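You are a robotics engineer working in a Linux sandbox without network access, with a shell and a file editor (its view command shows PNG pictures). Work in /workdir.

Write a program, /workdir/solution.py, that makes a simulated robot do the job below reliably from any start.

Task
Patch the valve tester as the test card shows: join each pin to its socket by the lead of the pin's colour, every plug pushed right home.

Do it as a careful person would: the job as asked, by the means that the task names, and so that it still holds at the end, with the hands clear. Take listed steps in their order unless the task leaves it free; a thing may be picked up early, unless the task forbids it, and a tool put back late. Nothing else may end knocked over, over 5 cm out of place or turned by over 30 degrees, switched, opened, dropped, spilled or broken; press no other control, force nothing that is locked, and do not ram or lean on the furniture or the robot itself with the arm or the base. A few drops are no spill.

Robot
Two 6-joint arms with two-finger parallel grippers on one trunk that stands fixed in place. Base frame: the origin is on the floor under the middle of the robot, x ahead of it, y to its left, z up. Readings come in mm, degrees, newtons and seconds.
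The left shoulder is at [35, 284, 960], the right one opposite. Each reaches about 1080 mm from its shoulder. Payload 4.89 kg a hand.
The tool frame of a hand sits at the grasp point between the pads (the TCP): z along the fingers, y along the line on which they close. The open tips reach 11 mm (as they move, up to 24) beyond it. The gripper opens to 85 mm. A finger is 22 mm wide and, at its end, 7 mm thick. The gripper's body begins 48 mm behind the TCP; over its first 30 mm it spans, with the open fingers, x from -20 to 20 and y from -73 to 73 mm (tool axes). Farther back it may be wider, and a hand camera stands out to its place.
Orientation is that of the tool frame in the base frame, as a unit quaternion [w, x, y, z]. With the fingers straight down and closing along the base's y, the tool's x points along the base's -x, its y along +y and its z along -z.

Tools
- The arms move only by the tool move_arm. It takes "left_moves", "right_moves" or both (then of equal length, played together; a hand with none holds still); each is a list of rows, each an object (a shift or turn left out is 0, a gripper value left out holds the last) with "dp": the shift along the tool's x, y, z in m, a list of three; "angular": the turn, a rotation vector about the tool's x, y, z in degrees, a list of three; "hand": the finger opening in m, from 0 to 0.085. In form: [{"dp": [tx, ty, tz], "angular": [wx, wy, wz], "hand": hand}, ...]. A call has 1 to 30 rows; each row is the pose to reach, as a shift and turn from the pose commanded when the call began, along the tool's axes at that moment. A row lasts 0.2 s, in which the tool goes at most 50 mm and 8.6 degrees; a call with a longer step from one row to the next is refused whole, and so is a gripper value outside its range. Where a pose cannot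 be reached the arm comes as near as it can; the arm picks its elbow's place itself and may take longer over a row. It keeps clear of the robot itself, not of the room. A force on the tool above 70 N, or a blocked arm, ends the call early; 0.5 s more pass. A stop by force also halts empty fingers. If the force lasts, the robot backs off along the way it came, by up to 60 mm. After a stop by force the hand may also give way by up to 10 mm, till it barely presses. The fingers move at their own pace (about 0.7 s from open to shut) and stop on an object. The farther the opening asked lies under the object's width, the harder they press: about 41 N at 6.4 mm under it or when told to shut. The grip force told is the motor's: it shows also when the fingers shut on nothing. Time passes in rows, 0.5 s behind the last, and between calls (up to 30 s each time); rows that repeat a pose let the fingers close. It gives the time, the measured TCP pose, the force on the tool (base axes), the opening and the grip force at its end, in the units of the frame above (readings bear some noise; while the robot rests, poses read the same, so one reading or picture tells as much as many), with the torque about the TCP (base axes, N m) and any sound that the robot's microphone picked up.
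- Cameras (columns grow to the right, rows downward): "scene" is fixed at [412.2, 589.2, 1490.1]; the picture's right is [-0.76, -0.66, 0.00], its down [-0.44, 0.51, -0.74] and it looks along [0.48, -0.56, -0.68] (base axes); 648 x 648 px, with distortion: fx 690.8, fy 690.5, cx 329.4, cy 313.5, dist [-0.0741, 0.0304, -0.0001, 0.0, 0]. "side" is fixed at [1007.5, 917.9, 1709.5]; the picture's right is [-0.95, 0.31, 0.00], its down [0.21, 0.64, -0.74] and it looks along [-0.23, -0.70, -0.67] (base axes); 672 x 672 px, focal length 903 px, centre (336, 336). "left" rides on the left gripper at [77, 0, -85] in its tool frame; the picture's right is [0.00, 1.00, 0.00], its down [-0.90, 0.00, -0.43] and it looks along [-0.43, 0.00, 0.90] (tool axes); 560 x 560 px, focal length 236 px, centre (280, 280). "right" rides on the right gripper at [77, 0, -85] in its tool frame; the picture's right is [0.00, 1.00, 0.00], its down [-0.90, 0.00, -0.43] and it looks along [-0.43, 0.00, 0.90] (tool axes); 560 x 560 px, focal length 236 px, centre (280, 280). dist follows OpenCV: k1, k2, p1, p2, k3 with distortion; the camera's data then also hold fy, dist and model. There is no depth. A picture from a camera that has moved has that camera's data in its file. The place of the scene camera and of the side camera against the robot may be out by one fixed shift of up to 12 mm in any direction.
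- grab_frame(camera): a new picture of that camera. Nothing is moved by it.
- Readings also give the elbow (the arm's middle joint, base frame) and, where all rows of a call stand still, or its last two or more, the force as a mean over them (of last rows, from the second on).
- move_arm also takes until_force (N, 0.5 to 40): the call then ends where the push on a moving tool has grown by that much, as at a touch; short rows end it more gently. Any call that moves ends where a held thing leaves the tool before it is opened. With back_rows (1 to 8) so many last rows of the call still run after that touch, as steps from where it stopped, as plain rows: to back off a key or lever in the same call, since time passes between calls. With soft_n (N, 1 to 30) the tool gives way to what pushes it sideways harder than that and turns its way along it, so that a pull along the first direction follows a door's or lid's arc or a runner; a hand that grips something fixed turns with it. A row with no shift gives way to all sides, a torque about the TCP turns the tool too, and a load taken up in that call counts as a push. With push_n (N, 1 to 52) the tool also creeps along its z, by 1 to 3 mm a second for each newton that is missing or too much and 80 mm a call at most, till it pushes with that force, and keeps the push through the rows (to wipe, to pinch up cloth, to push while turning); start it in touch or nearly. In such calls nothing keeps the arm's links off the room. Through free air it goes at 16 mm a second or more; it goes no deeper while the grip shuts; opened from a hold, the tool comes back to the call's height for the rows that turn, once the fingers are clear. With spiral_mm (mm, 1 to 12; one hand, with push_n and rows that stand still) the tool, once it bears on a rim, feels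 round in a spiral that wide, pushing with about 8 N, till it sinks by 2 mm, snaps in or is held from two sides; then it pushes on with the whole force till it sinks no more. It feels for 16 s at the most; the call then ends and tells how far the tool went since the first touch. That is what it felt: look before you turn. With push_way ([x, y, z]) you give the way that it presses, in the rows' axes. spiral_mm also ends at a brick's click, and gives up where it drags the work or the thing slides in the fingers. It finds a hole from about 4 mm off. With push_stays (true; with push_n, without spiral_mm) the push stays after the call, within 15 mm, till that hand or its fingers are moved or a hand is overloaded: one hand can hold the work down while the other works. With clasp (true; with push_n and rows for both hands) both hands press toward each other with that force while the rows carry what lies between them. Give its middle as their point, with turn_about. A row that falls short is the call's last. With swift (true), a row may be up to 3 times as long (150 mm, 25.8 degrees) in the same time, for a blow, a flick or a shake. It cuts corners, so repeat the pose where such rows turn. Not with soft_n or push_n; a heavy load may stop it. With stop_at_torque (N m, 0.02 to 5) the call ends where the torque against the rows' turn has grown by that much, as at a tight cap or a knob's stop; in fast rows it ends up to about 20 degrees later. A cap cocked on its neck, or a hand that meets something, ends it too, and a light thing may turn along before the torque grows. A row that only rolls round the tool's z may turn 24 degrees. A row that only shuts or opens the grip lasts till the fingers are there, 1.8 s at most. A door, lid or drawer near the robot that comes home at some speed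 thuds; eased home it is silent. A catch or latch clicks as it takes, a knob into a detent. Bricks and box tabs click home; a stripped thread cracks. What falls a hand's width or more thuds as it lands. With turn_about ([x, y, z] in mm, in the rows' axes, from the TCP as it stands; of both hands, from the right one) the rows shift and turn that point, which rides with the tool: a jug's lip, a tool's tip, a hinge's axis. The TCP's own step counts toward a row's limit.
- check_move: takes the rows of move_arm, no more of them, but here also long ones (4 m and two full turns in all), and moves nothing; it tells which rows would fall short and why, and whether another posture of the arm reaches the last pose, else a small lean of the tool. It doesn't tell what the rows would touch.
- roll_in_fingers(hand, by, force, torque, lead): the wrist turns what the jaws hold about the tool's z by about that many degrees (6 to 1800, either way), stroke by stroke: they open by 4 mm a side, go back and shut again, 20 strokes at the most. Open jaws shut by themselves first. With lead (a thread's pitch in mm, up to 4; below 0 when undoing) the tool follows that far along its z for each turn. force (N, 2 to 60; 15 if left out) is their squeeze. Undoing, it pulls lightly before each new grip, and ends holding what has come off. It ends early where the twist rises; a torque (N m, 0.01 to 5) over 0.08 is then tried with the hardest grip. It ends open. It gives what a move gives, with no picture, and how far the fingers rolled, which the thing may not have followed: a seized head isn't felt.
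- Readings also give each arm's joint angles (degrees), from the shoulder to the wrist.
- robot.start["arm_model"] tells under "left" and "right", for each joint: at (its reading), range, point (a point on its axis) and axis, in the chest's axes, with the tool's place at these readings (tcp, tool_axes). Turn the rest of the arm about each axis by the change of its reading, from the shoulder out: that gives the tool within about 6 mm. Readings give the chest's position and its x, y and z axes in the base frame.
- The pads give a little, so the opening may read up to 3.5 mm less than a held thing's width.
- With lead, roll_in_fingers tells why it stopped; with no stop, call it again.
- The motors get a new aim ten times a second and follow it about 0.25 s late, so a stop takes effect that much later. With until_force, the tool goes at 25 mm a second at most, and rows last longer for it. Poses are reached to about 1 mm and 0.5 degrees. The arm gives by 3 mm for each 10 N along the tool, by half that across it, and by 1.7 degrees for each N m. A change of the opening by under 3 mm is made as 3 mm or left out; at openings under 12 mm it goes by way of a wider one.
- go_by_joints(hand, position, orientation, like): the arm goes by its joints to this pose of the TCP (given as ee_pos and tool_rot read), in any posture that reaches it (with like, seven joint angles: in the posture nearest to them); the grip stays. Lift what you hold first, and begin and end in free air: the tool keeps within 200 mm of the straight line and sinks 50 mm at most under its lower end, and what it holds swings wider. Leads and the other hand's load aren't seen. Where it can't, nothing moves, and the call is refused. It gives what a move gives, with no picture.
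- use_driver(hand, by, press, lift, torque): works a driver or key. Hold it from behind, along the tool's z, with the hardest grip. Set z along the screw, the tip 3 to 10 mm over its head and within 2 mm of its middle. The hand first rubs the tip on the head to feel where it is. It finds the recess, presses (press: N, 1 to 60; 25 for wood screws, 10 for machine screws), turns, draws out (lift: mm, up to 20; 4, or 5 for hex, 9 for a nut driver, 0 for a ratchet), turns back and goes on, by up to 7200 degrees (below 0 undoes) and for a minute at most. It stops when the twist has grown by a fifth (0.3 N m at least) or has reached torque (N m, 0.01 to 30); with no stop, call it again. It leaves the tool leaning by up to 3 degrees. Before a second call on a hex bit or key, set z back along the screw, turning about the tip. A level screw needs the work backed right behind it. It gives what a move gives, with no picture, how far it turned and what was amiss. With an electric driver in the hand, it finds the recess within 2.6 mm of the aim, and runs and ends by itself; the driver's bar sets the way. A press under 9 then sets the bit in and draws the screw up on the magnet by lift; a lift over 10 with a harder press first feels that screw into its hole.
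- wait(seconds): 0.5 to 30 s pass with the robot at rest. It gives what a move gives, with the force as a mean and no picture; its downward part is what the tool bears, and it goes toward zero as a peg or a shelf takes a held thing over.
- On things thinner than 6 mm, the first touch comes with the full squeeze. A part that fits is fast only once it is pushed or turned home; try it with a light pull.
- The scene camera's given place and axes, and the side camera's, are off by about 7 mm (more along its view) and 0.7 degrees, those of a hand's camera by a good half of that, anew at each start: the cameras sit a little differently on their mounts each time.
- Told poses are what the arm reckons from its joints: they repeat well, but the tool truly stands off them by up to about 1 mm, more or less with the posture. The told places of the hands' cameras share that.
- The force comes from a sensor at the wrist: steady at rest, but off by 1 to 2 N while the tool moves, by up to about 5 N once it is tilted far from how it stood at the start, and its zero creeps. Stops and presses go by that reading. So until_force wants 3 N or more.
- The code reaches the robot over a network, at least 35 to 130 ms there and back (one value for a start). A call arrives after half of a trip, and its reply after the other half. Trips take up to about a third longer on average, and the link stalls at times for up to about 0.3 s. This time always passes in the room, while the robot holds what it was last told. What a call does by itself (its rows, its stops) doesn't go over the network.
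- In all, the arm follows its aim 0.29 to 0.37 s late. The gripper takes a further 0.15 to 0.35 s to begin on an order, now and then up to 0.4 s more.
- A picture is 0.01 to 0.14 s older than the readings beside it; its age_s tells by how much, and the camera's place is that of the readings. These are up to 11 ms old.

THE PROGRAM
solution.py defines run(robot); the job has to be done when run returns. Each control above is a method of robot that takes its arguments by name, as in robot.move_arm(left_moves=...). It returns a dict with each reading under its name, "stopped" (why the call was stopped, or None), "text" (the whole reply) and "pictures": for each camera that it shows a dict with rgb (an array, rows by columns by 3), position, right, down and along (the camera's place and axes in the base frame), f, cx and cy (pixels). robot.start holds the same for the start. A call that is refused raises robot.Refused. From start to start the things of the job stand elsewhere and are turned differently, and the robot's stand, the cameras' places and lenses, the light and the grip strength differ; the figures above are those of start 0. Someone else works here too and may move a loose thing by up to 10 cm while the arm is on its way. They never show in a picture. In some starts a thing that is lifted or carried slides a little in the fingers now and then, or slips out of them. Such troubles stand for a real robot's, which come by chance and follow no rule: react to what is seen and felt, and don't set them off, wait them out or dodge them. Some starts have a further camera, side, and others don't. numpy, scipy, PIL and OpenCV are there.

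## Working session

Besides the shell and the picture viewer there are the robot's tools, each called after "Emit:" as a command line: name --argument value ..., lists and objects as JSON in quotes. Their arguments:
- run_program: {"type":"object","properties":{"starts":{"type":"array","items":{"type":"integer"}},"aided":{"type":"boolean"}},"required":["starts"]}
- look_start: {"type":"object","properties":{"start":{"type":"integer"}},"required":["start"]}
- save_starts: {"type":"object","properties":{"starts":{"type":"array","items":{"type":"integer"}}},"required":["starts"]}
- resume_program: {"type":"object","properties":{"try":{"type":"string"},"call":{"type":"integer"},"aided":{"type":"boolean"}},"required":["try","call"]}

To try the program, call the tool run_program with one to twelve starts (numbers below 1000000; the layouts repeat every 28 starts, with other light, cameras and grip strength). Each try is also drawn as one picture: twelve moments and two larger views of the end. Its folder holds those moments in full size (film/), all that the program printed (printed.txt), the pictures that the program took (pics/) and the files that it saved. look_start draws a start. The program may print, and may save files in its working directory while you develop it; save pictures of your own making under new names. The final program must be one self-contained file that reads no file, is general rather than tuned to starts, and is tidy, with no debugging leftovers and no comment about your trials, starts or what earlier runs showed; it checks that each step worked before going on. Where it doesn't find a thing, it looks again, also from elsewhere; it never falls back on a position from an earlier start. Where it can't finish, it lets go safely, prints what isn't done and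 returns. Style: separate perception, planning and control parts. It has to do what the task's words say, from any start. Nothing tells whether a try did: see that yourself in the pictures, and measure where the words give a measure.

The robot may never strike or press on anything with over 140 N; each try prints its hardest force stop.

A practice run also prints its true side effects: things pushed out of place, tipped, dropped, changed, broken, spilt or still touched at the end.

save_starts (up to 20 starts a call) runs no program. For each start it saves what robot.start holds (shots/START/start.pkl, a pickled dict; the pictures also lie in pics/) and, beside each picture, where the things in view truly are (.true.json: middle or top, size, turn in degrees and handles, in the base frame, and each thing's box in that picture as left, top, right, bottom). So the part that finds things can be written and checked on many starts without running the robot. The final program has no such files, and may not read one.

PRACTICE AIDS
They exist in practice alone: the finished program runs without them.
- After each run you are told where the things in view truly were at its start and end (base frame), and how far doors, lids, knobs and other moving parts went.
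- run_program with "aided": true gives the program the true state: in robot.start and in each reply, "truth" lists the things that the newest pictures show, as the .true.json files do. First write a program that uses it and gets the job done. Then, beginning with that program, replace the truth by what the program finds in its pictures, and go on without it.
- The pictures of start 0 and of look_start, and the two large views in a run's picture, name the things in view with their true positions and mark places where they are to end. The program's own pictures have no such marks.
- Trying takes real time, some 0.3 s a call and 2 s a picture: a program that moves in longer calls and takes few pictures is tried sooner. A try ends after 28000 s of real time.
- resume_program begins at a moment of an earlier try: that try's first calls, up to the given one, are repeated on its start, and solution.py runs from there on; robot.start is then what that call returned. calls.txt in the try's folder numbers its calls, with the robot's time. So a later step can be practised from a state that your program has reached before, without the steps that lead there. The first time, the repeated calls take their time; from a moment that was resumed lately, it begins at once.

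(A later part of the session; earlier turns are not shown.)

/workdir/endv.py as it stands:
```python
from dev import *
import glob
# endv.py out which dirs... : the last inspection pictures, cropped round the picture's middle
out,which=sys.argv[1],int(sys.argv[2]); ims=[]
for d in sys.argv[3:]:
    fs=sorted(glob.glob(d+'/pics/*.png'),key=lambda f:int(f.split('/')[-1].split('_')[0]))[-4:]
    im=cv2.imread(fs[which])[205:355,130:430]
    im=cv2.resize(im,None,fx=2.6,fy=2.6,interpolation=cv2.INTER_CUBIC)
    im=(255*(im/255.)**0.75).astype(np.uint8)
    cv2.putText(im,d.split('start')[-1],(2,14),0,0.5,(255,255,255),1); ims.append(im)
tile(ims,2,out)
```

View /workdir/v/a.png

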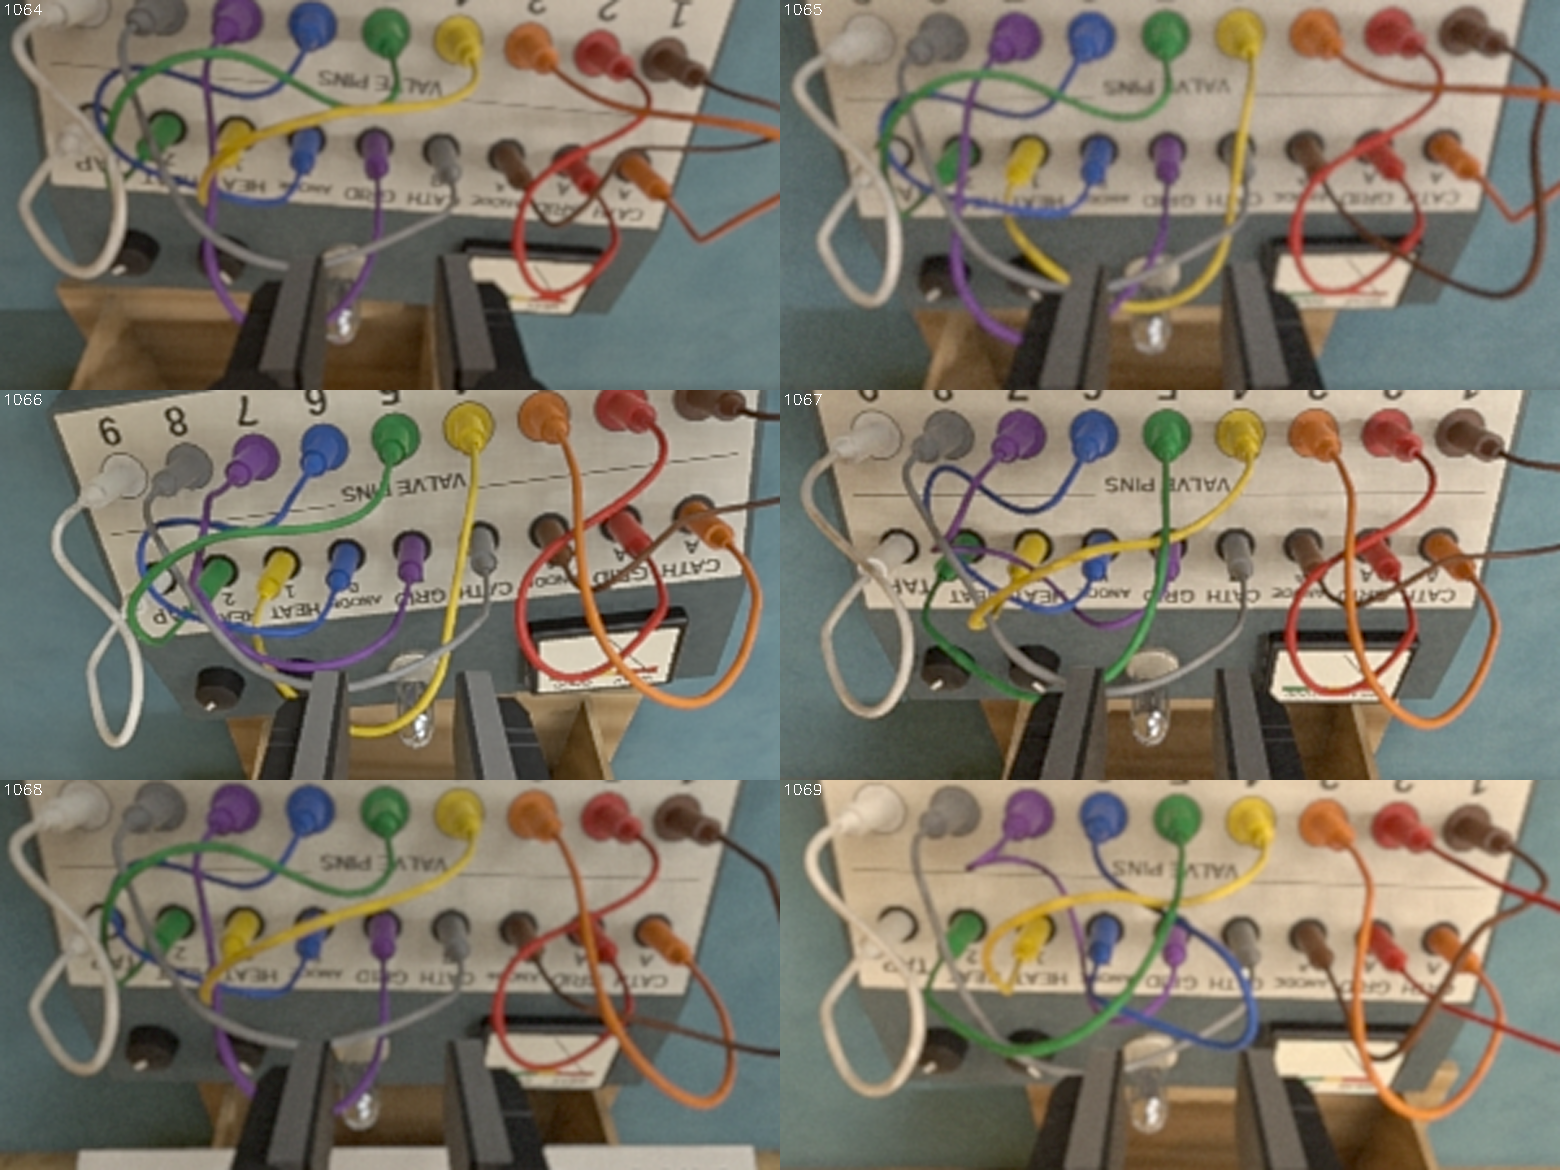

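View /workdir/v/b.png

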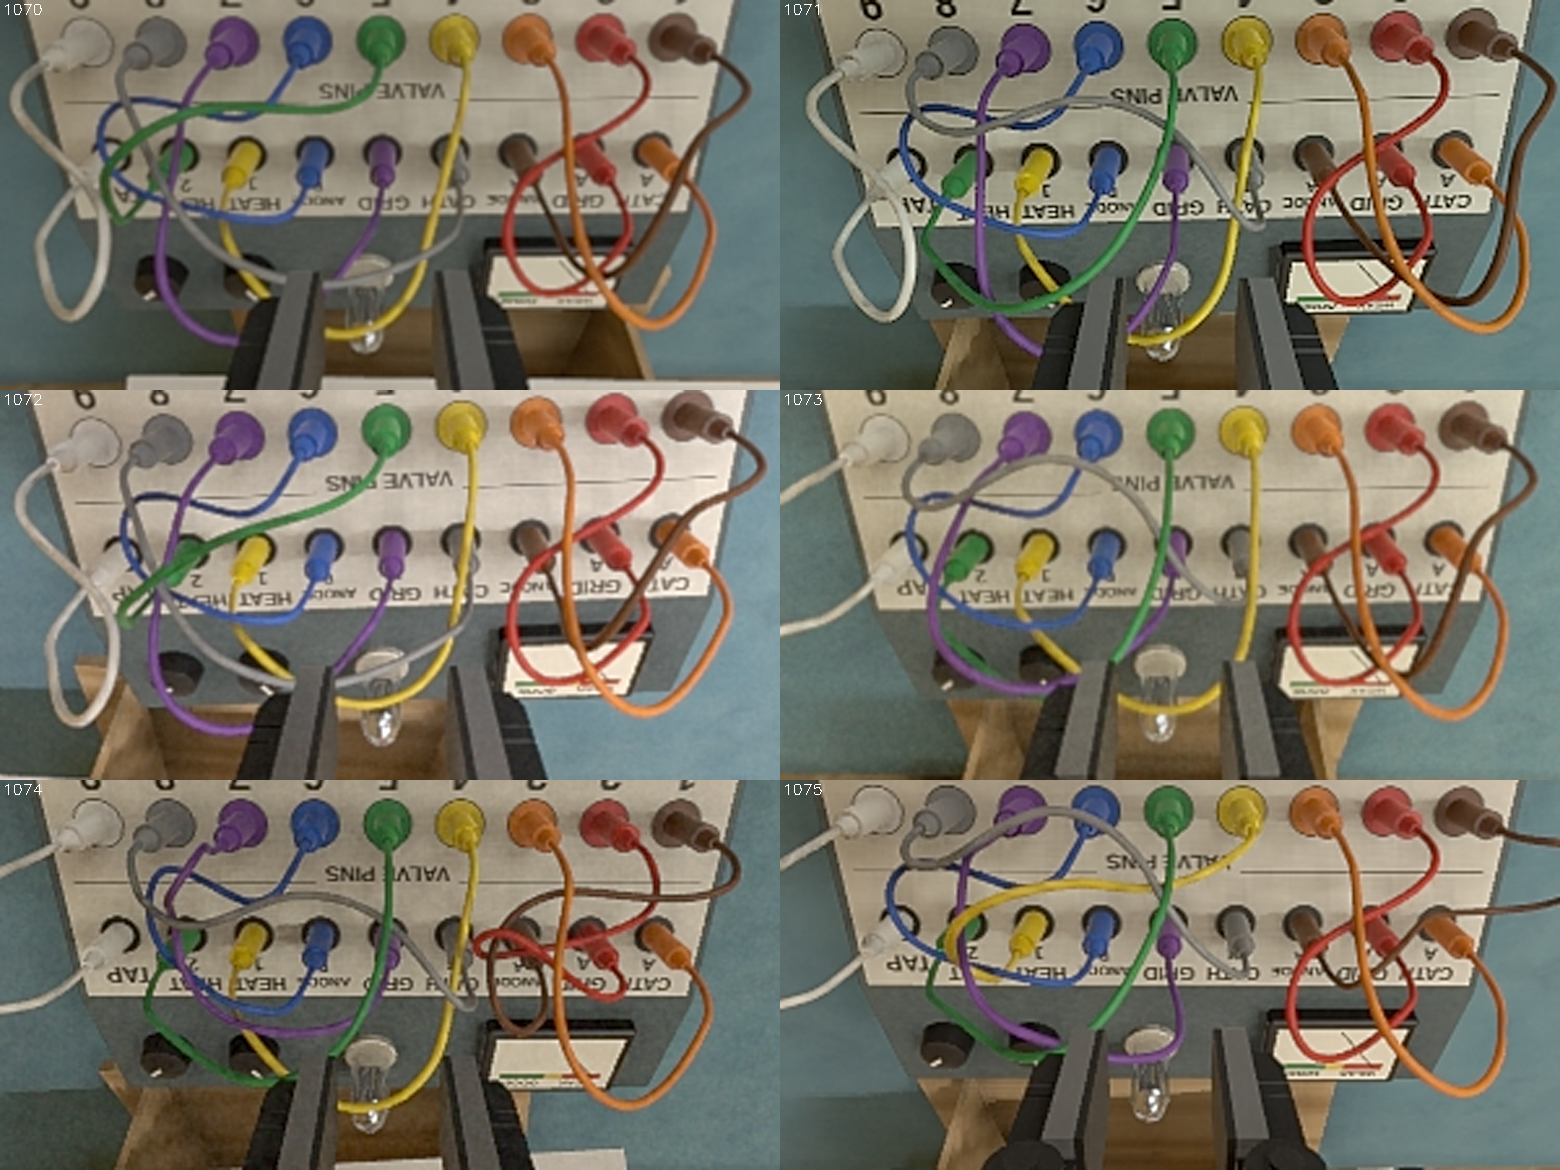

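Emit:
run_program --starts '[1076,1077,1078,1079,1080,1081,1082,1083,1084,1085,1086,1087]'

```text
start 1076: the program ran to its end; ended at 1655 s after 649 calls; force stops 0; side effects: none; picture: runs/033_start1076/film.png
truly, at the start (base frame, mm): brown test lead middle [729.0, 331.0, 743.0]; brown test plug middle [698.0, 250.0, 746.0], turned -10.0 degrees; brown test plug middle [732.0, 244.0, 746.0], turned -10.0 degrees; red test lead middle [855.0, -350.0, 743.0]; red test plug middle [847.0, -263.0, 746.0], turned -6.0 degrees; red test plug middle [880.0, -266.0, 746.0], turned -6.0 degrees; orange test lead middle [933.0, 334.0, 743.0]; orange test plug middle [915.0, 248.0, 746.0], turned -1.0 degrees; orange test plug middle [949.0, 248.0, 746.0], turned -1.0 degrees; yellow test lead middle [696.0, -254.0, 743.0]; yellow test plug middle [703.0, -167.0, 746.0], turned -16.0 degrees; yellow test plug middle [735.0, -176.0, 746.0], turned -16.0 degrees; green test lead middle [789.0, 295.0, 743.0]; green test plug middle [772.0, 209.0, 746.0], turned 1.0 degrees; green test plug middle [806.0, 209.0, 746.0], turned 1.0 degrees; blue test lead middle [930.0, -334.0, 743.0]
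truly, at the end (base frame, mm): brown test lead middle [851.0, 99.0, 857.0]; brown test plug middle [891.0, 47.0, 811.0], turned 149.0 degrees; brown test plug middle [848.0, 121.0, 792.0], turned -178.0 degrees; red test lead middle [852.0, 62.0, 873.0]; red test plug middle [843.0, 87.0, 792.0], turned 34.0 degrees; red test plug middle [896.0, 81.0, 811.0], turned -99.0 degrees; orange test lead middle [852.0, 80.0, 882.0]; orange test plug middle [900.0, 114.0, 811.0], turned 148.0 degrees; orange test plug middle [839.0, 54.0, 792.0], turned 176.0 degrees; yellow test lead middle [822.0, -40.0, 872.0]; yellow test plug middle [835.0, 20.0, 792.0], turned -75.0 degrees; yellow test plug middle [874.0, -88.0, 811.0], turned 128.0 degrees; green test lead middle [830.0, -57.0, 878.0]; green test plug middle [830.0, -14.0, 792.0], turned -132.0 degrees; green test plug middle [869.0, -122.0, 811.0], turned -112.0 degrees; blue test lead middle [829.0, -77.0, 854.0]
All nine leads are patched.

start 1077: the program ran to its end; ended at 1662 s after 652 calls; force stops 0; side effects: none; picture: runs/033_start1077/film.png
truly, at the start (base frame, mm): brown test lead middle [657.0, 301.0, 743.0]; brown test plug middle [637.0, 216.0, 746.0], turned -2.0 degrees; brown test plug middle [671.0, 215.0, 746.0], turned -2.0 degrees; red test lead middle [815.0, -332.0, 743.0]; red test plug middle [798.0, -246.0, 746.0], turned 0.0 degrees; red test plug middle [832.0, -246.0, 746.0], turned 0.0 degrees; orange test lead middle [880.0, 303.0, 743.0]; orange test plug middle [865.0, 218.0, 746.0], turned 1.0 degrees; orange test plug middle [899.0, 218.0, 746.0], turned 1.0 degrees; yellow test lead middle [651.0, -194.0, 743.0]; yellow test plug middle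 [661.0, -107.0, 746.0], turned -18.0 degrees; yellow test plug middle [694.0, -118.0, 746.0], turned -18.0 degrees; green test lead middle [697.0, 166.0, 743.0]; green test plug middle [649.0, 94.0, 746.0], turned -23.0 degrees; green test plug middle [680.0, 81.0, 746.0], turned -23.0 degrees; blue test lead middle [985.0, -334.0, 743.0]
truly, at the end (base frame, mm): brown test lead middle [769.0, 58.0, 878.0]; brown test plug middle [826.0, 44.0, 811.0], turned 140.0 degrees; brown test plug middle [762.0, 102.0, 792.0], turned -164.0 degrees; red test lead middle [783.0, 46.0, 873.0]; red test plug middle [768.0, 68.0, 792.0], turned 37.0 degrees; red test plug middle [820.0, 77.0, 811.0], turned -58.0 degrees; orange test lead middle [783.0, 59.0, 881.0]; orange test plug middle [814.0, 111.0, 811.0], turned 143.0 degrees; orange test plug middle [774.0, 35.0, 792.0], turned -171.0 degrees; yellow test lead middle [791.0, -53.0, 877.0]; yellow test plug middle [780.0, 1.0, 792.0], turned -29.0 degrees; yellow test plug middle [850.0, -90.0, 811.0], turned 125.0 degrees; green test lead middle [796.0, -77.0, 878.0]; green test plug middle [786.0, -32.0, 792.0], turned -131.0 degrees; green test plug middle [855.0, -124.0, 811.0], turned -99.0 degrees; blue test lead middle [801.0, -91.0, 846.0]
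All nine leads are patched.

start 1078: the program ran to its end; ended at 1642 s after 651 calls; force stops 0; side effects: none; picture: runs/033_start1078/film.png
truly, at the start (base frame, mm): brown test lead middle [654.0, 247.0, 743.0]; brown test plug middle [655.0, 159.0, 746.0], turned 12.0 degrees; brown test plug middle [688.0, 166.0, 746.0], turned 12.0 degrees; red test lead middle [815.0, -432.0, 743.0]; red test plug middle [798.0, -346.0, 746.0], turned 0.0 degrees; red test plug middle [832.0, -346.0, 746.0], turned 0.0 degrees; orange test lead middle [879.0, 192.0, 743.0]; orange test plug middle [865.0, 106.0, 746.0], turned 2.0 degrees; orange test plug middle [899.0, 107.0, 746.0], turned 2.0 degrees; yellow test lead middle [660.0, -339.0, 743.0]; yellow test plug middle [641.0, -254.0, 746.0], turned 1.0 degrees; yellow test plug middle [675.0, -254.0, 746.0], turned 1.0 degrees; green test lead middle [713.0, 120.0, 743.0]; green test plug middle [653.0, 57.0, 746.0], turned -33.0 degrees; green test plug middle [682.0, 39.0, 746.0], turned -33.0 degrees; blue test lead middle [882.0, -470.0, 743.0]
truly, at the end (base frame, mm): brown test lead middle [785.0, -31.0, 878.0]; brown test plug middle [835.0, -58.0, 811.0], turned 140.0 degrees; brown test plug middle [787.0, 13.0, 792.0], turned -159.0 degrees; red test lead middle [794.0, -45.0, 874.0]; red test plug middle [785.0, -21.0, 792.0], turned 23.0 degrees; red test plug middle [837.0, -24.0, 811.0], turned -72.0 degrees; orange test lead middle [797.0, -32.0, 881.0]; orange test plug middle [839.0, 10.0, 811.0], turned 146.0 degrees; orange test plug middle [782.0, -55.0, 792.0], turned 175.0 degrees; yellow test lead middle [802.0, -133.0, 874.0]; yellow test plug middle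 [826.0, -194.0, 811.0], turned 89.0 degrees; yellow test plug middle [780.0, -89.0, 792.0], turned 10.0 degrees; green test lead middle [786.0, -163.0, 877.0]; green test plug middle [778.0, -123.0, 792.0], turned -130.0 degrees; green test plug middle [824.0, -228.0, 811.0], turned -112.0 degrees; blue test lead middle [781.0, -185.0, 846.0]
All nine leads are patched.

start 1079: the program ran to its end; ended at 1613 s after 644 calls; force stops 0; side effects: none; picture: runs/033_start1079/film.png
truly, at the start (base frame, mm): brown test lead middle [690.0, 244.0, 743.0]; brown test plug middle [656.0, 164.0, 746.0], turned -11.0 degrees; brown test plug middle [690.0, 157.0, 746.0], turned -11.0 degrees; red test lead middle [815.0, -382.0, 743.0]; red test plug middle [798.0, -297.0, 746.0], turned 0.0 degrees; red test plug middle [832.0, -297.0, 746.0], turned 0.0 degrees; orange test lead middle [877.0, 227.0, 743.0]; orange test plug middle [865.0, 140.0, 746.0], turned 4.0 degrees; orange test plug middle [899.0, 142.0, 746.0], turned 4.0 degrees; yellow test lead middle [627.0, -332.0, 743.0]; yellow test plug middle [649.0, -247.0, 746.0], turned -26.0 degrees; yellow test plug middle [680.0, -262.0, 746.0], turned -26.0 degrees; green test lead middle [686.0, 154.0, 745.0]; green test plug middle [662.0, 70.0, 746.0], turned -1.0 degrees; green test plug middle [696.0, 69.0, 746.0], turned -1.0 degrees; blue test lead middle [889.0, -378.0, 743.0]
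truly, at the end (base frame, mm): brown test lead middle [779.0, 50.0, 845.0]; brown test plug middle [765.0, 65.0, 792.0], turned -111.0 degrees; brown test plug middle [817.0, -3.0, 811.0], turned 122.0 degrees; red test lead middle [776.0, 7.0, 874.0]; red test plug middle [765.0, 31.0, 792.0], turned 26.0 degrees; red test plug middle [818.0, 31.0, 811.0], turned -68.0 degrees; orange test lead middle [778.0, 21.0, 881.0]; orange test plug middle [818.0, 65.0, 811.0], turned 152.0 degrees; orange test plug middle [765.0, -3.0, 792.0], turned 177.0 degrees; yellow test lead middle [792.0, -80.0, 871.0]; yellow test plug middle [816.0, -139.0, 811.0], turned 85.0 degrees; yellow test plug middle [764.0, -37.0, 792.0], turned 16.0 degrees; green test lead middle [770.0, -114.0, 878.0]; green test plug middle [764.0, -71.0, 792.0], turned -133.0 degrees; green test plug middle [816.0, -173.0, 811.0], turned -113.0 degrees; blue test lead middle [771.0, -135.0, 853.0]
All nine leads are patched.

start 1080: the program ran to its end; ended at 1680 s after 651 calls; force stops 0; side effects: none; picture: runs/033_start1080/film.png
truly, at the start (base frame, mm): brown test lead middle [680.0, 319.0, 743.0]; brown test plug middle [657.0, 235.0, 746.0], turned -4.0 degrees; brown test plug middle [691.0, 232.0, 746.0], turned -4.0 degrees; red test lead middle [809.0, -329.0, 743.0]; red test plug middle [798.0, -243.0, 746.0], turned -4.0 degrees; red test plug middle [832.0, -245.0, 746.0], turned -4.0 degrees; orange test lead middle [887.0, 287.0, 743.0]; orange test plug middle [868.0, 202.0, 746.0], turned -1.0 degrees; orange test plug middle [902.0, 202.0, 746.0], turned -1.0 degrees; yellow test lead middle [641.0, -226.0, 743.0]; yellow test plug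 middle [624.0, -140.0, 746.0], turned 0.0 degrees; yellow test plug middle [658.0, -140.0, 746.0], turned 0.0 degrees; green test lead middle [744.0, 292.0, 743.0]; green test plug middle [727.0, 206.0, 746.0], turned 0.0 degrees; green test plug middle [761.0, 206.0, 746.0], turned 0.0 degrees; blue test lead middle [917.0, -346.0, 743.0]
truly, at the end (base frame, mm): brown test lead middle [741.0, 97.0, 846.0]; brown test plug middle [726.0, 109.0, 792.0], turned -101.0 degrees; brown test plug middle [784.0, 46.0, 811.0], turned 105.0 degrees; red test lead middle [742.0, 51.0, 872.0]; red test plug middle [729.0, 75.0, 792.0], turned 33.0 degrees; red test plug middle [781.0, 80.0, 811.0], turned -64.0 degrees; orange test lead middle [743.0, 65.0, 881.0]; orange test plug middle [778.0, 114.0, 811.0], turned 135.0 degrees; orange test plug middle [732.0, 41.0, 792.0], turned -179.0 degrees; yellow test lead middle [767.0, -31.0, 871.0]; yellow test plug middle [796.0, -90.0, 811.0], turned 99.0 degrees; yellow test plug middle [735.0, 7.0, 792.0], turned 17.0 degrees; green test lead middle [734.0, -85.0, 871.0]; green test plug middle [799.0, -124.0, 811.0], turned -37.0 degrees; green test plug middle [738.0, -26.0, 792.0], turned -178.0 degrees; blue test lead middle [751.0, -90.0, 852.0]
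All nine leads are patched.

start 1081: the program ran to its end; ended at 1653 s after 650 calls; force stops 0; side effects: none; picture: runs/033_start1081/film.png
truly, at the start (base frame, mm): brown test lead middle [660.0, 173.0, 743.0]; brown test plug middle [646.0, 87.0, 746.0], turned 2.0 degrees; brown test plug middle [680.0, 88.0, 746.0], turned 2.0 degrees; red test lead middle [808.0, -383.0, 743.0]; red test plug middle [800.0, -297.0, 746.0], turned -6.0 degrees; red test plug middle [833.0, -300.0, 746.0], turned -6.0 degrees; orange test lead middle [882.0, 242.0, 743.0]; orange test plug middle [865.0, 156.0, 746.0], turned 0.0 degrees; orange test plug middle [899.0, 156.0, 746.0], turned 0.0 degrees; yellow test lead middle [642.0, -376.0, 743.0]; yellow test plug middle [646.0, -289.0, 746.0], turned -14.0 degrees; yellow test plug middle [679.0, -297.0, 746.0], turned -14.0 degrees; green test lead middle [723.0, 249.0, 743.0]; green test plug middle [714.0, 162.0, 746.0], turned 5.0 degrees; green test plug middle [748.0, 165.0, 746.0], turned 5.0 degrees; blue test lead middle [1006.0, -352.0, 743.0]
truly, at the end (base frame, mm): brown test lead middle [777.0, 64.0, 844.0]; brown test plug middle [762.0, 79.0, 792.0], turned -105.0 degrees; brown test plug middle [815.0, 11.0, 811.0], turned 122.0 degrees; red test lead middle [760.0, 65.0, 873.0]; red test plug middle [815.0, 45.0, 811.0], turned -111.0 degrees; red test plug middle [762.0, 45.0, 792.0], turned 46.0 degrees; orange test lead middle [757.0, 47.0, 879.0]; orange test plug middle [763.0, 11.0, 792.0], turned -111.0 degrees; orange test plug middle [815.0, 79.0, 811.0], turned 121.0 degrees; yellow test lead middle [786.0, -67.0, 876.0]; yellow test plug middle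 [816.0, -125.0, 811.0], turned 87.0 degrees; yellow test plug middle [763.0, -23.0, 792.0], turned 16.0 degrees; green test lead middle [778.0, -97.0, 877.0]; green test plug middle [763.0, -57.0, 792.0], turned -128.0 degrees; green test plug middle [816.0, -159.0, 811.0], turned -106.0 degrees; blue test lead middle [771.0, -117.0, 845.0]
All nine leads are patched.

start 1082: the program ran to its end; ended at 1706 s after 642 calls; force stops 0; side effects: none; picture: runs/033_start1082/film.png
truly, at the start (base frame, mm): brown test lead middle [659.0, 132.0, 743.0]; brown test plug middle [629.0, 50.0, 746.0], turned -9.0 degrees; brown test plug middle [663.0, 45.0, 746.0], turned -9.0 degrees; red test lead middle [822.0, -429.0, 743.0]; red test plug middle [799.0, -345.0, 746.0], turned 4.0 degrees; red test plug middle [833.0, -343.0, 746.0], turned 4.0 degrees; orange test lead middle [879.0, 206.0, 743.0]; orange test plug middle [865.0, 120.0, 746.0], turned 2.0 degrees; orange test plug middle [899.0, 121.0, 746.0], turned 2.0 degrees; yellow test lead middle [688.0, -488.0, 743.0]; yellow test plug middle [656.0, -407.0, 746.0], turned 10.0 degrees; yellow test plug middle [689.0, -401.0, 746.0], turned 10.0 degrees; green test lead middle [732.0, 235.0, 743.0]; green test plug middle [718.0, 149.0, 746.0], turned 2.0 degrees; green test plug middle [752.0, 150.0, 746.0], turned 2.0 degrees; blue test lead middle [945.0, -437.0, 743.0]
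truly, at the end (base frame, mm): brown test lead middle [730.0, -37.0, 877.0]; brown test plug middle [786.0, -53.0, 811.0], turned 134.0 degrees; brown test plug middle [725.0, 9.0, 792.0], turned -169.0 degrees; red test lead middle [743.0, -48.0, 874.0]; red test plug middle [729.0, -25.0, 792.0], turned 26.0 degrees; red test plug middle [782.0, -19.0, 811.0], turned -58.0 degrees; orange test lead middle [745.0, -36.0, 880.0]; orange test plug middle [778.0, 15.0, 811.0], turned 136.0 degrees; orange test plug middle [733.0, -59.0, 792.0], turned -166.0 degrees; yellow test lead middle [770.0, -132.0, 872.0]; yellow test plug middle [801.0, -188.0, 811.0], turned 92.0 degrees; yellow test plug middle [737.0, -93.0, 792.0], turned 23.0 degrees; green test lead middle [766.0, -164.0, 876.0]; green test plug middle [741.0, -126.0, 792.0], turned -148.0 degrees; green test plug middle [805.0, -221.0, 811.0], turned -95.0 degrees; blue test lead middle [757.0, -186.0, 852.0]
All nine leads are patched.

start 1083: the program ran to its end; ended at 1644 s after 648 calls; force stops 0; side effects: none; picture: runs/033_start1083/film.png
truly, at the start (base frame, mm): brown test lead middle [733.0, 127.0, 745.0]; brown test plug middle [698.0, 48.0, 746.0], turned -16.0 degrees; brown test plug middle [730.0, 39.0, 746.0], turned -16.0 degrees; red test lead middle [868.0, -404.0, 743.0]; red test plug middle [850.0, -318.0, 746.0], turned 0.0 degrees; red test plug middle [884.0, -318.0, 746.0], turned 0.0 degrees; orange test lead middle [932.0, 242.0, 743.0]; orange test plug middle [915.0, 156.0, 746.0], turned 0.0 degrees; orange test plug middle [949.0, 156.0, 746.0], turned 0.0 degrees; yellow test lead middle [723.0, -423.0, 743.0]; yellow test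 plug middle [698.0, -339.0, 746.0], turned 6.0 degrees; yellow test plug middle [733.0, -336.0, 746.0], turned 5.0 degrees; green test lead middle [680.0, 210.0, 743.0]; green test plug middle [697.0, 124.0, 746.0], turned 23.0 degrees; green test plug middle [729.0, 138.0, 746.0], turned 23.0 degrees; blue test lead middle [949.0, -427.0, 743.0]
truly, at the end (base frame, mm): brown test lead middle [841.0, 33.0, 881.0]; brown test plug middle [884.0, -7.0, 811.0], turned 151.0 degrees; brown test plug middle [839.0, 67.0, 792.0], turned 165.0 degrees; red test lead middle [846.0, 6.0, 871.0]; red test plug middle [835.0, 33.0, 792.0], turned 20.0 degrees; red test plug middle [888.0, 27.0, 811.0], turned -75.0 degrees; orange test lead middle [825.0, 42.0, 873.0]; orange test plug middle [831.0, -1.0, 792.0], turned -110.0 degrees; orange test plug middle [891.0, 61.0, 811.0], turned 114.0 degrees; yellow test lead middle [845.0, -75.0, 874.0]; yellow test plug middle [868.0, -142.0, 811.0], turned 101.0 degrees; yellow test plug middle [828.0, -35.0, 792.0], turned 17.0 degrees; green test lead middle [828.0, -114.0, 879.0]; green test plug middle [824.0, -68.0, 792.0], turned -139.0 degrees; green test plug middle [865.0, -176.0, 811.0], turned -108.0 degrees; blue test lead middle [826.0, -130.0, 855.0]
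All nine leads are patched.

start 1084: the program ran to its end; ended at 1676 s after 650 calls; force stops 0; side effects: none; picture: runs/033_start1084/film.png
truly, at the start (base frame, mm): brown test lead middle [632.0, 84.0, 743.0]; brown test plug middle [632.0, -3.0, 746.0], turned 11.0 degrees; brown test plug middle [665.0, 4.0, 746.0], turned 11.0 degrees; red test lead middle [815.0, -432.0, 743.0]; red test plug middle [798.0, -347.0, 746.0], turned 0.0 degrees; red test plug middle [832.0, -347.0, 746.0], turned 0.0 degrees; orange test lead middle [882.0, 192.0, 743.0]; orange test plug middle [865.0, 106.0, 746.0], turned 0.0 degrees; orange test plug middle [899.0, 106.0, 746.0], turned 0.0 degrees; yellow test lead middle [640.0, -447.0, 743.0]; yellow test plug middle [640.0, -360.0, 746.0], turned -11.0 degrees; yellow test plug middle [673.0, -367.0, 746.0], turned -11.0 degrees; green test lead middle [734.0, 229.0, 743.0]; green test plug middle [711.0, 144.0, 746.0], turned -4.0 degrees; green test plug middle [745.0, 142.0, 746.0], turned -4.0 degrees; blue test lead middle [914.0, -441.0, 743.0]
truly, at the end (base frame, mm): brown test lead middle [762.0, -6.0, 846.0]; brown test plug middle [746.0, 3.0, 792.0], turned -97.0 degrees; brown test plug middle [807.0, -58.0, 811.0], turned 102.0 degrees; red test lead middle [764.0, -54.0, 874.0]; red test plug middle [750.0, -31.0, 792.0], turned 27.0 degrees; red test plug middle [803.0, -24.0, 811.0], turned -58.0 degrees; orange test lead middle [765.0, -42.0, 880.0]; orange test plug middle [798.0, 9.0, 811.0], turned 137.0 degrees; orange test plug middle [755.0, -65.0, 792.0], turned -174.0 degrees; yellow test lead middle [760.0, -153.0, 875.0]; yellow test plug middle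 [759.0, -98.0, 792.0], turned -31.0 degrees; yellow test plug middle [824.0, -193.0, 811.0], turned 124.0 degrees; green test lead middle [763.0, -188.0, 874.0]; green test plug middle [828.0, -227.0, 811.0], turned -33.0 degrees; green test plug middle [763.0, -132.0, 792.0], turned 175.0 degrees; blue test lead middle [778.0, -193.0, 845.0]
All nine leads are patched.

start 1085: the program ran to its end; ended at 1667 s after 645 calls; force stops 0; side effects: none; picture: runs/033_start1085/film.png
truly, at the start (base frame, mm): brown test lead middle [701.0, 92.0, 743.0]; brown test plug middle [643.0, 27.0, 746.0], turned -30.0 degrees; brown test plug middle [673.0, 10.0, 746.0], turned -30.0 degrees; red test lead middle [801.0, -502.0, 743.0]; red test plug middle [798.0, -415.0, 746.0], turned -9.0 degrees; red test plug middle [831.0, -420.0, 746.0], turned -9.0 degrees; orange test lead middle [882.0, 142.0, 743.0]; orange test plug middle [865.0, 56.0, 746.0], turned 0.0 degrees; orange test plug middle [899.0, 56.0, 746.0], turned 0.0 degrees; yellow test lead middle [690.0, -502.0, 743.0]; yellow test plug middle [655.0, -422.0, 746.0], turned 13.0 degrees; yellow test plug middle [688.0, -414.0, 746.0], turned 13.0 degrees; green test lead middle [744.0, 142.0, 743.0]; green test plug middle [727.0, 56.0, 746.0], turned 0.0 degrees; green test plug middle [761.0, 56.0, 746.0], turned 0.0 degrees; blue test lead middle [942.0, -482.0, 743.0]
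truly, at the end (base frame, mm): brown test lead middle [781.0, -71.0, 879.0]; brown test plug middle [830.0, -102.0, 811.0], turned 125.0 degrees; brown test plug middle [787.0, -28.0, 792.0], turned 159.0 degrees; red test lead middle [790.0, -87.0, 873.0]; red test plug middle [783.0, -62.0, 792.0], turned 18.0 degrees; red test plug middle [835.0, -68.0, 811.0], turned -75.0 degrees; orange test lead middle [795.0, -77.0, 880.0]; orange test plug middle [839.0, -35.0, 811.0], turned 122.0 degrees; orange test plug middle [778.0, -95.0, 792.0], turned 174.0 degrees; yellow test lead middle [788.0, -175.0, 877.0]; yellow test plug middle [812.0, -237.0, 811.0], turned 78.0 degrees; yellow test plug middle [774.0, -129.0, 792.0], turned 10.0 degrees; green test lead middle [753.0, -217.0, 872.0]; green test plug middle [808.0, -271.0, 811.0], turned -55.0 degrees; green test plug middle [769.0, -163.0, 792.0], turned 167.0 degrees; blue test lead middle [765.0, -186.0, 880.0]
All nine leads are patched.

start 1086: the program ran to its end; ended at 1679 s after 643 calls; force stops 0; side effects: none; picture: runs/033_start1086/film.png
truly, at the start (base frame, mm): brown test lead middle [652.0, 177.0, 743.0]; brown test plug middle [635.0, 91.0, 746.0], turned 0.0 degrees; brown test plug middle [669.0, 91.0, 746.0], turned 0.0 degrees; red test lead middle [821.0, -463.0, 743.0]; red test plug middle [801.0, -378.0, 746.0], turned 2.0 degrees; red test plug middle [835.0, -377.0, 746.0], turned 2.0 degrees; orange test lead middle [884.0, 222.0, 743.0]; orange test plug middle [863.0, 137.0, 746.0], turned -2.0 degrees; orange test plug middle [897.0, 136.0, 746.0], turned -2.0 degrees; yellow test lead middle [683.0, -490.0, 743.0]; yellow test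 plug middle [655.0, -407.0, 746.0], turned 7.0 degrees; yellow test plug middle [689.0, -403.0, 746.0], turned 7.0 degrees; green test lead middle [725.0, 198.0, 743.0]; green test plug middle [711.0, 112.0, 746.0], turned 3.0 degrees; green test plug middle [745.0, 113.0, 746.0], turned 3.0 degrees; blue test lead middle [911.0, -457.0, 743.0]
truly, at the end (base frame, mm): brown test lead middle [733.0, -27.0, 876.0]; brown test plug middle [787.0, -51.0, 811.0], turned 103.0 degrees; brown test plug middle [738.0, 20.0, 792.0], turned -176.0 degrees; red test lead middle [746.0, -39.0, 873.0]; red test plug middle [736.0, -14.0, 792.0], turned 20.0 degrees; red test plug middle [789.0, -17.0, 811.0], turned -68.0 degrees; orange test lead middle [749.0, -29.0, 880.0]; orange test plug middle [791.0, 17.0, 811.0], turned 110.0 degrees; orange test plug middle [735.0, -48.0, 792.0], turned 172.0 degrees; yellow test lead middle [758.0, -126.0, 872.0]; yellow test plug middle [781.0, -187.0, 811.0], turned 87.0 degrees; yellow test plug middle [733.0, -82.0, 792.0], turned 14.0 degrees; green test lead middle [748.0, -159.0, 877.0]; green test plug middle [732.0, -116.0, 792.0], turned -177.0 degrees; green test plug middle [779.0, -220.0, 811.0], turned -106.0 degrees; blue test lead middle [737.0, -177.0, 844.0]
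All nine leads are patched.

start 1087: the program ran to its end; ended at 1725 s after 641 calls; force stops 0; side effects: none; picture: runs/033_start1087/film.png
truly, at the start (base frame, mm): brown test lead middle [641.0, 320.0, 743.0]; brown test plug middle [647.0, 233.0, 746.0], turned 15.0 degrees; brown test plug middle [680.0, 242.0, 746.0], turned 15.0 degrees; red test lead middle [814.0, -338.0, 743.0]; red test plug middle [796.0, -253.0, 746.0], turned 0.0 degrees; red test plug middle [830.0, -252.0, 746.0], turned 0.0 degrees; orange test lead middle [882.0, 292.0, 743.0]; orange test plug middle [865.0, 206.0, 746.0], turned 0.0 degrees; orange test plug middle [899.0, 206.0, 746.0], turned 0.0 degrees; yellow test lead middle [691.0, -383.0, 743.0]; yellow test plug middle [653.0, -304.0, 746.0], turned 14.0 degrees; yellow test plug middle [686.0, -296.0, 746.0], turned 14.0 degrees; green test lead middle [731.0, 318.0, 743.0]; green test plug middle [727.0, 231.0, 746.0], turned 9.0 degrees; green test plug middle [760.0, 236.0, 746.0], turned 9.0 degrees; blue test lead middle [936.0, -358.0, 743.0]
truly, at the end (base frame, mm): brown test lead middle [758.0, 88.0, 880.0]; brown test plug middle [804.0, 53.0, 811.0], turned 159.0 degrees; brown test plug middle [760.0, 127.0, 792.0], turned -178.0 degrees; red test lead middle [764.0, 68.0, 873.0]; red test plug middle [756.0, 93.0, 792.0], turned 19.0 degrees; red test plug middle [808.0, 86.0, 811.0], turned -74.0 degrees; orange test lead middle [766.0, 83.0, 881.0]; orange test plug middle [812.0, 120.0, 811.0], turned 163.0 degrees; orange test plug middle [752.0, 59.0, 792.0], turned 171.0 degrees; yellow test lead middle [771.0, -21.0, 872.0]; yellow test plug middle [787.0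, -82.0, 811.0], turned 78.0 degrees; yellow test plug middle [747.0, 25.0, 792.0], turned 9.0 degrees; green test lead middle [728.0, -64.0, 869.0]; green test plug middle [782.0, -116.0, 811.0], turned -48.0 degrees; green test plug middle [743.0, -8.0, 792.0], turned -155.0 degrees; blue test lead middle [744.0, -71.0, 853.0]
All nine leads are patched.
```

```bash
cd /workdir && python endv.py v/a.png 0 runs/033_start107[6-9] runs/033_start108[01] && python endv.py v/b.png 0 runs/033_start108[2-7]; cat runs/033_start*/printed.txt | sort | uniq -c; cmp solution.py old/solution_032.py && echo same; grep -nE "open\(|pickle|truth|import " solution.py; head -16 solution.py
```

```text
     12 All nine leads are patched.
same
7:from collections import namedtuple
8:from itertools import product
10:import cv2
11:import numpy as np
12:from scipy.optimize import least_squares, linear_sum_assignment
13:from scipy.spatial.transform import Rotation
"""Patch the valve tester as its test card shows.

Each lead is lifted from the bench by one plug. The other hand takes the plug that
hangs down, so that both ends stay under control, and the two plugs are pushed home
one after the other. The parts are: geometry, perception, planning, control, the job.
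"""
from collections import namedtuple
from itertools import product

import cv2
import numpy as np
from scipy.optimize import least_squares, linear_sum_assignment
from scipy.spatial.transform import Rotation

# The colours of the pins from left to right, and of the card's rows from the top.
PIN_ROW = ["brown", "red", "orange", "yellow", "green", "blue", "purple", "grey", "white"]
```

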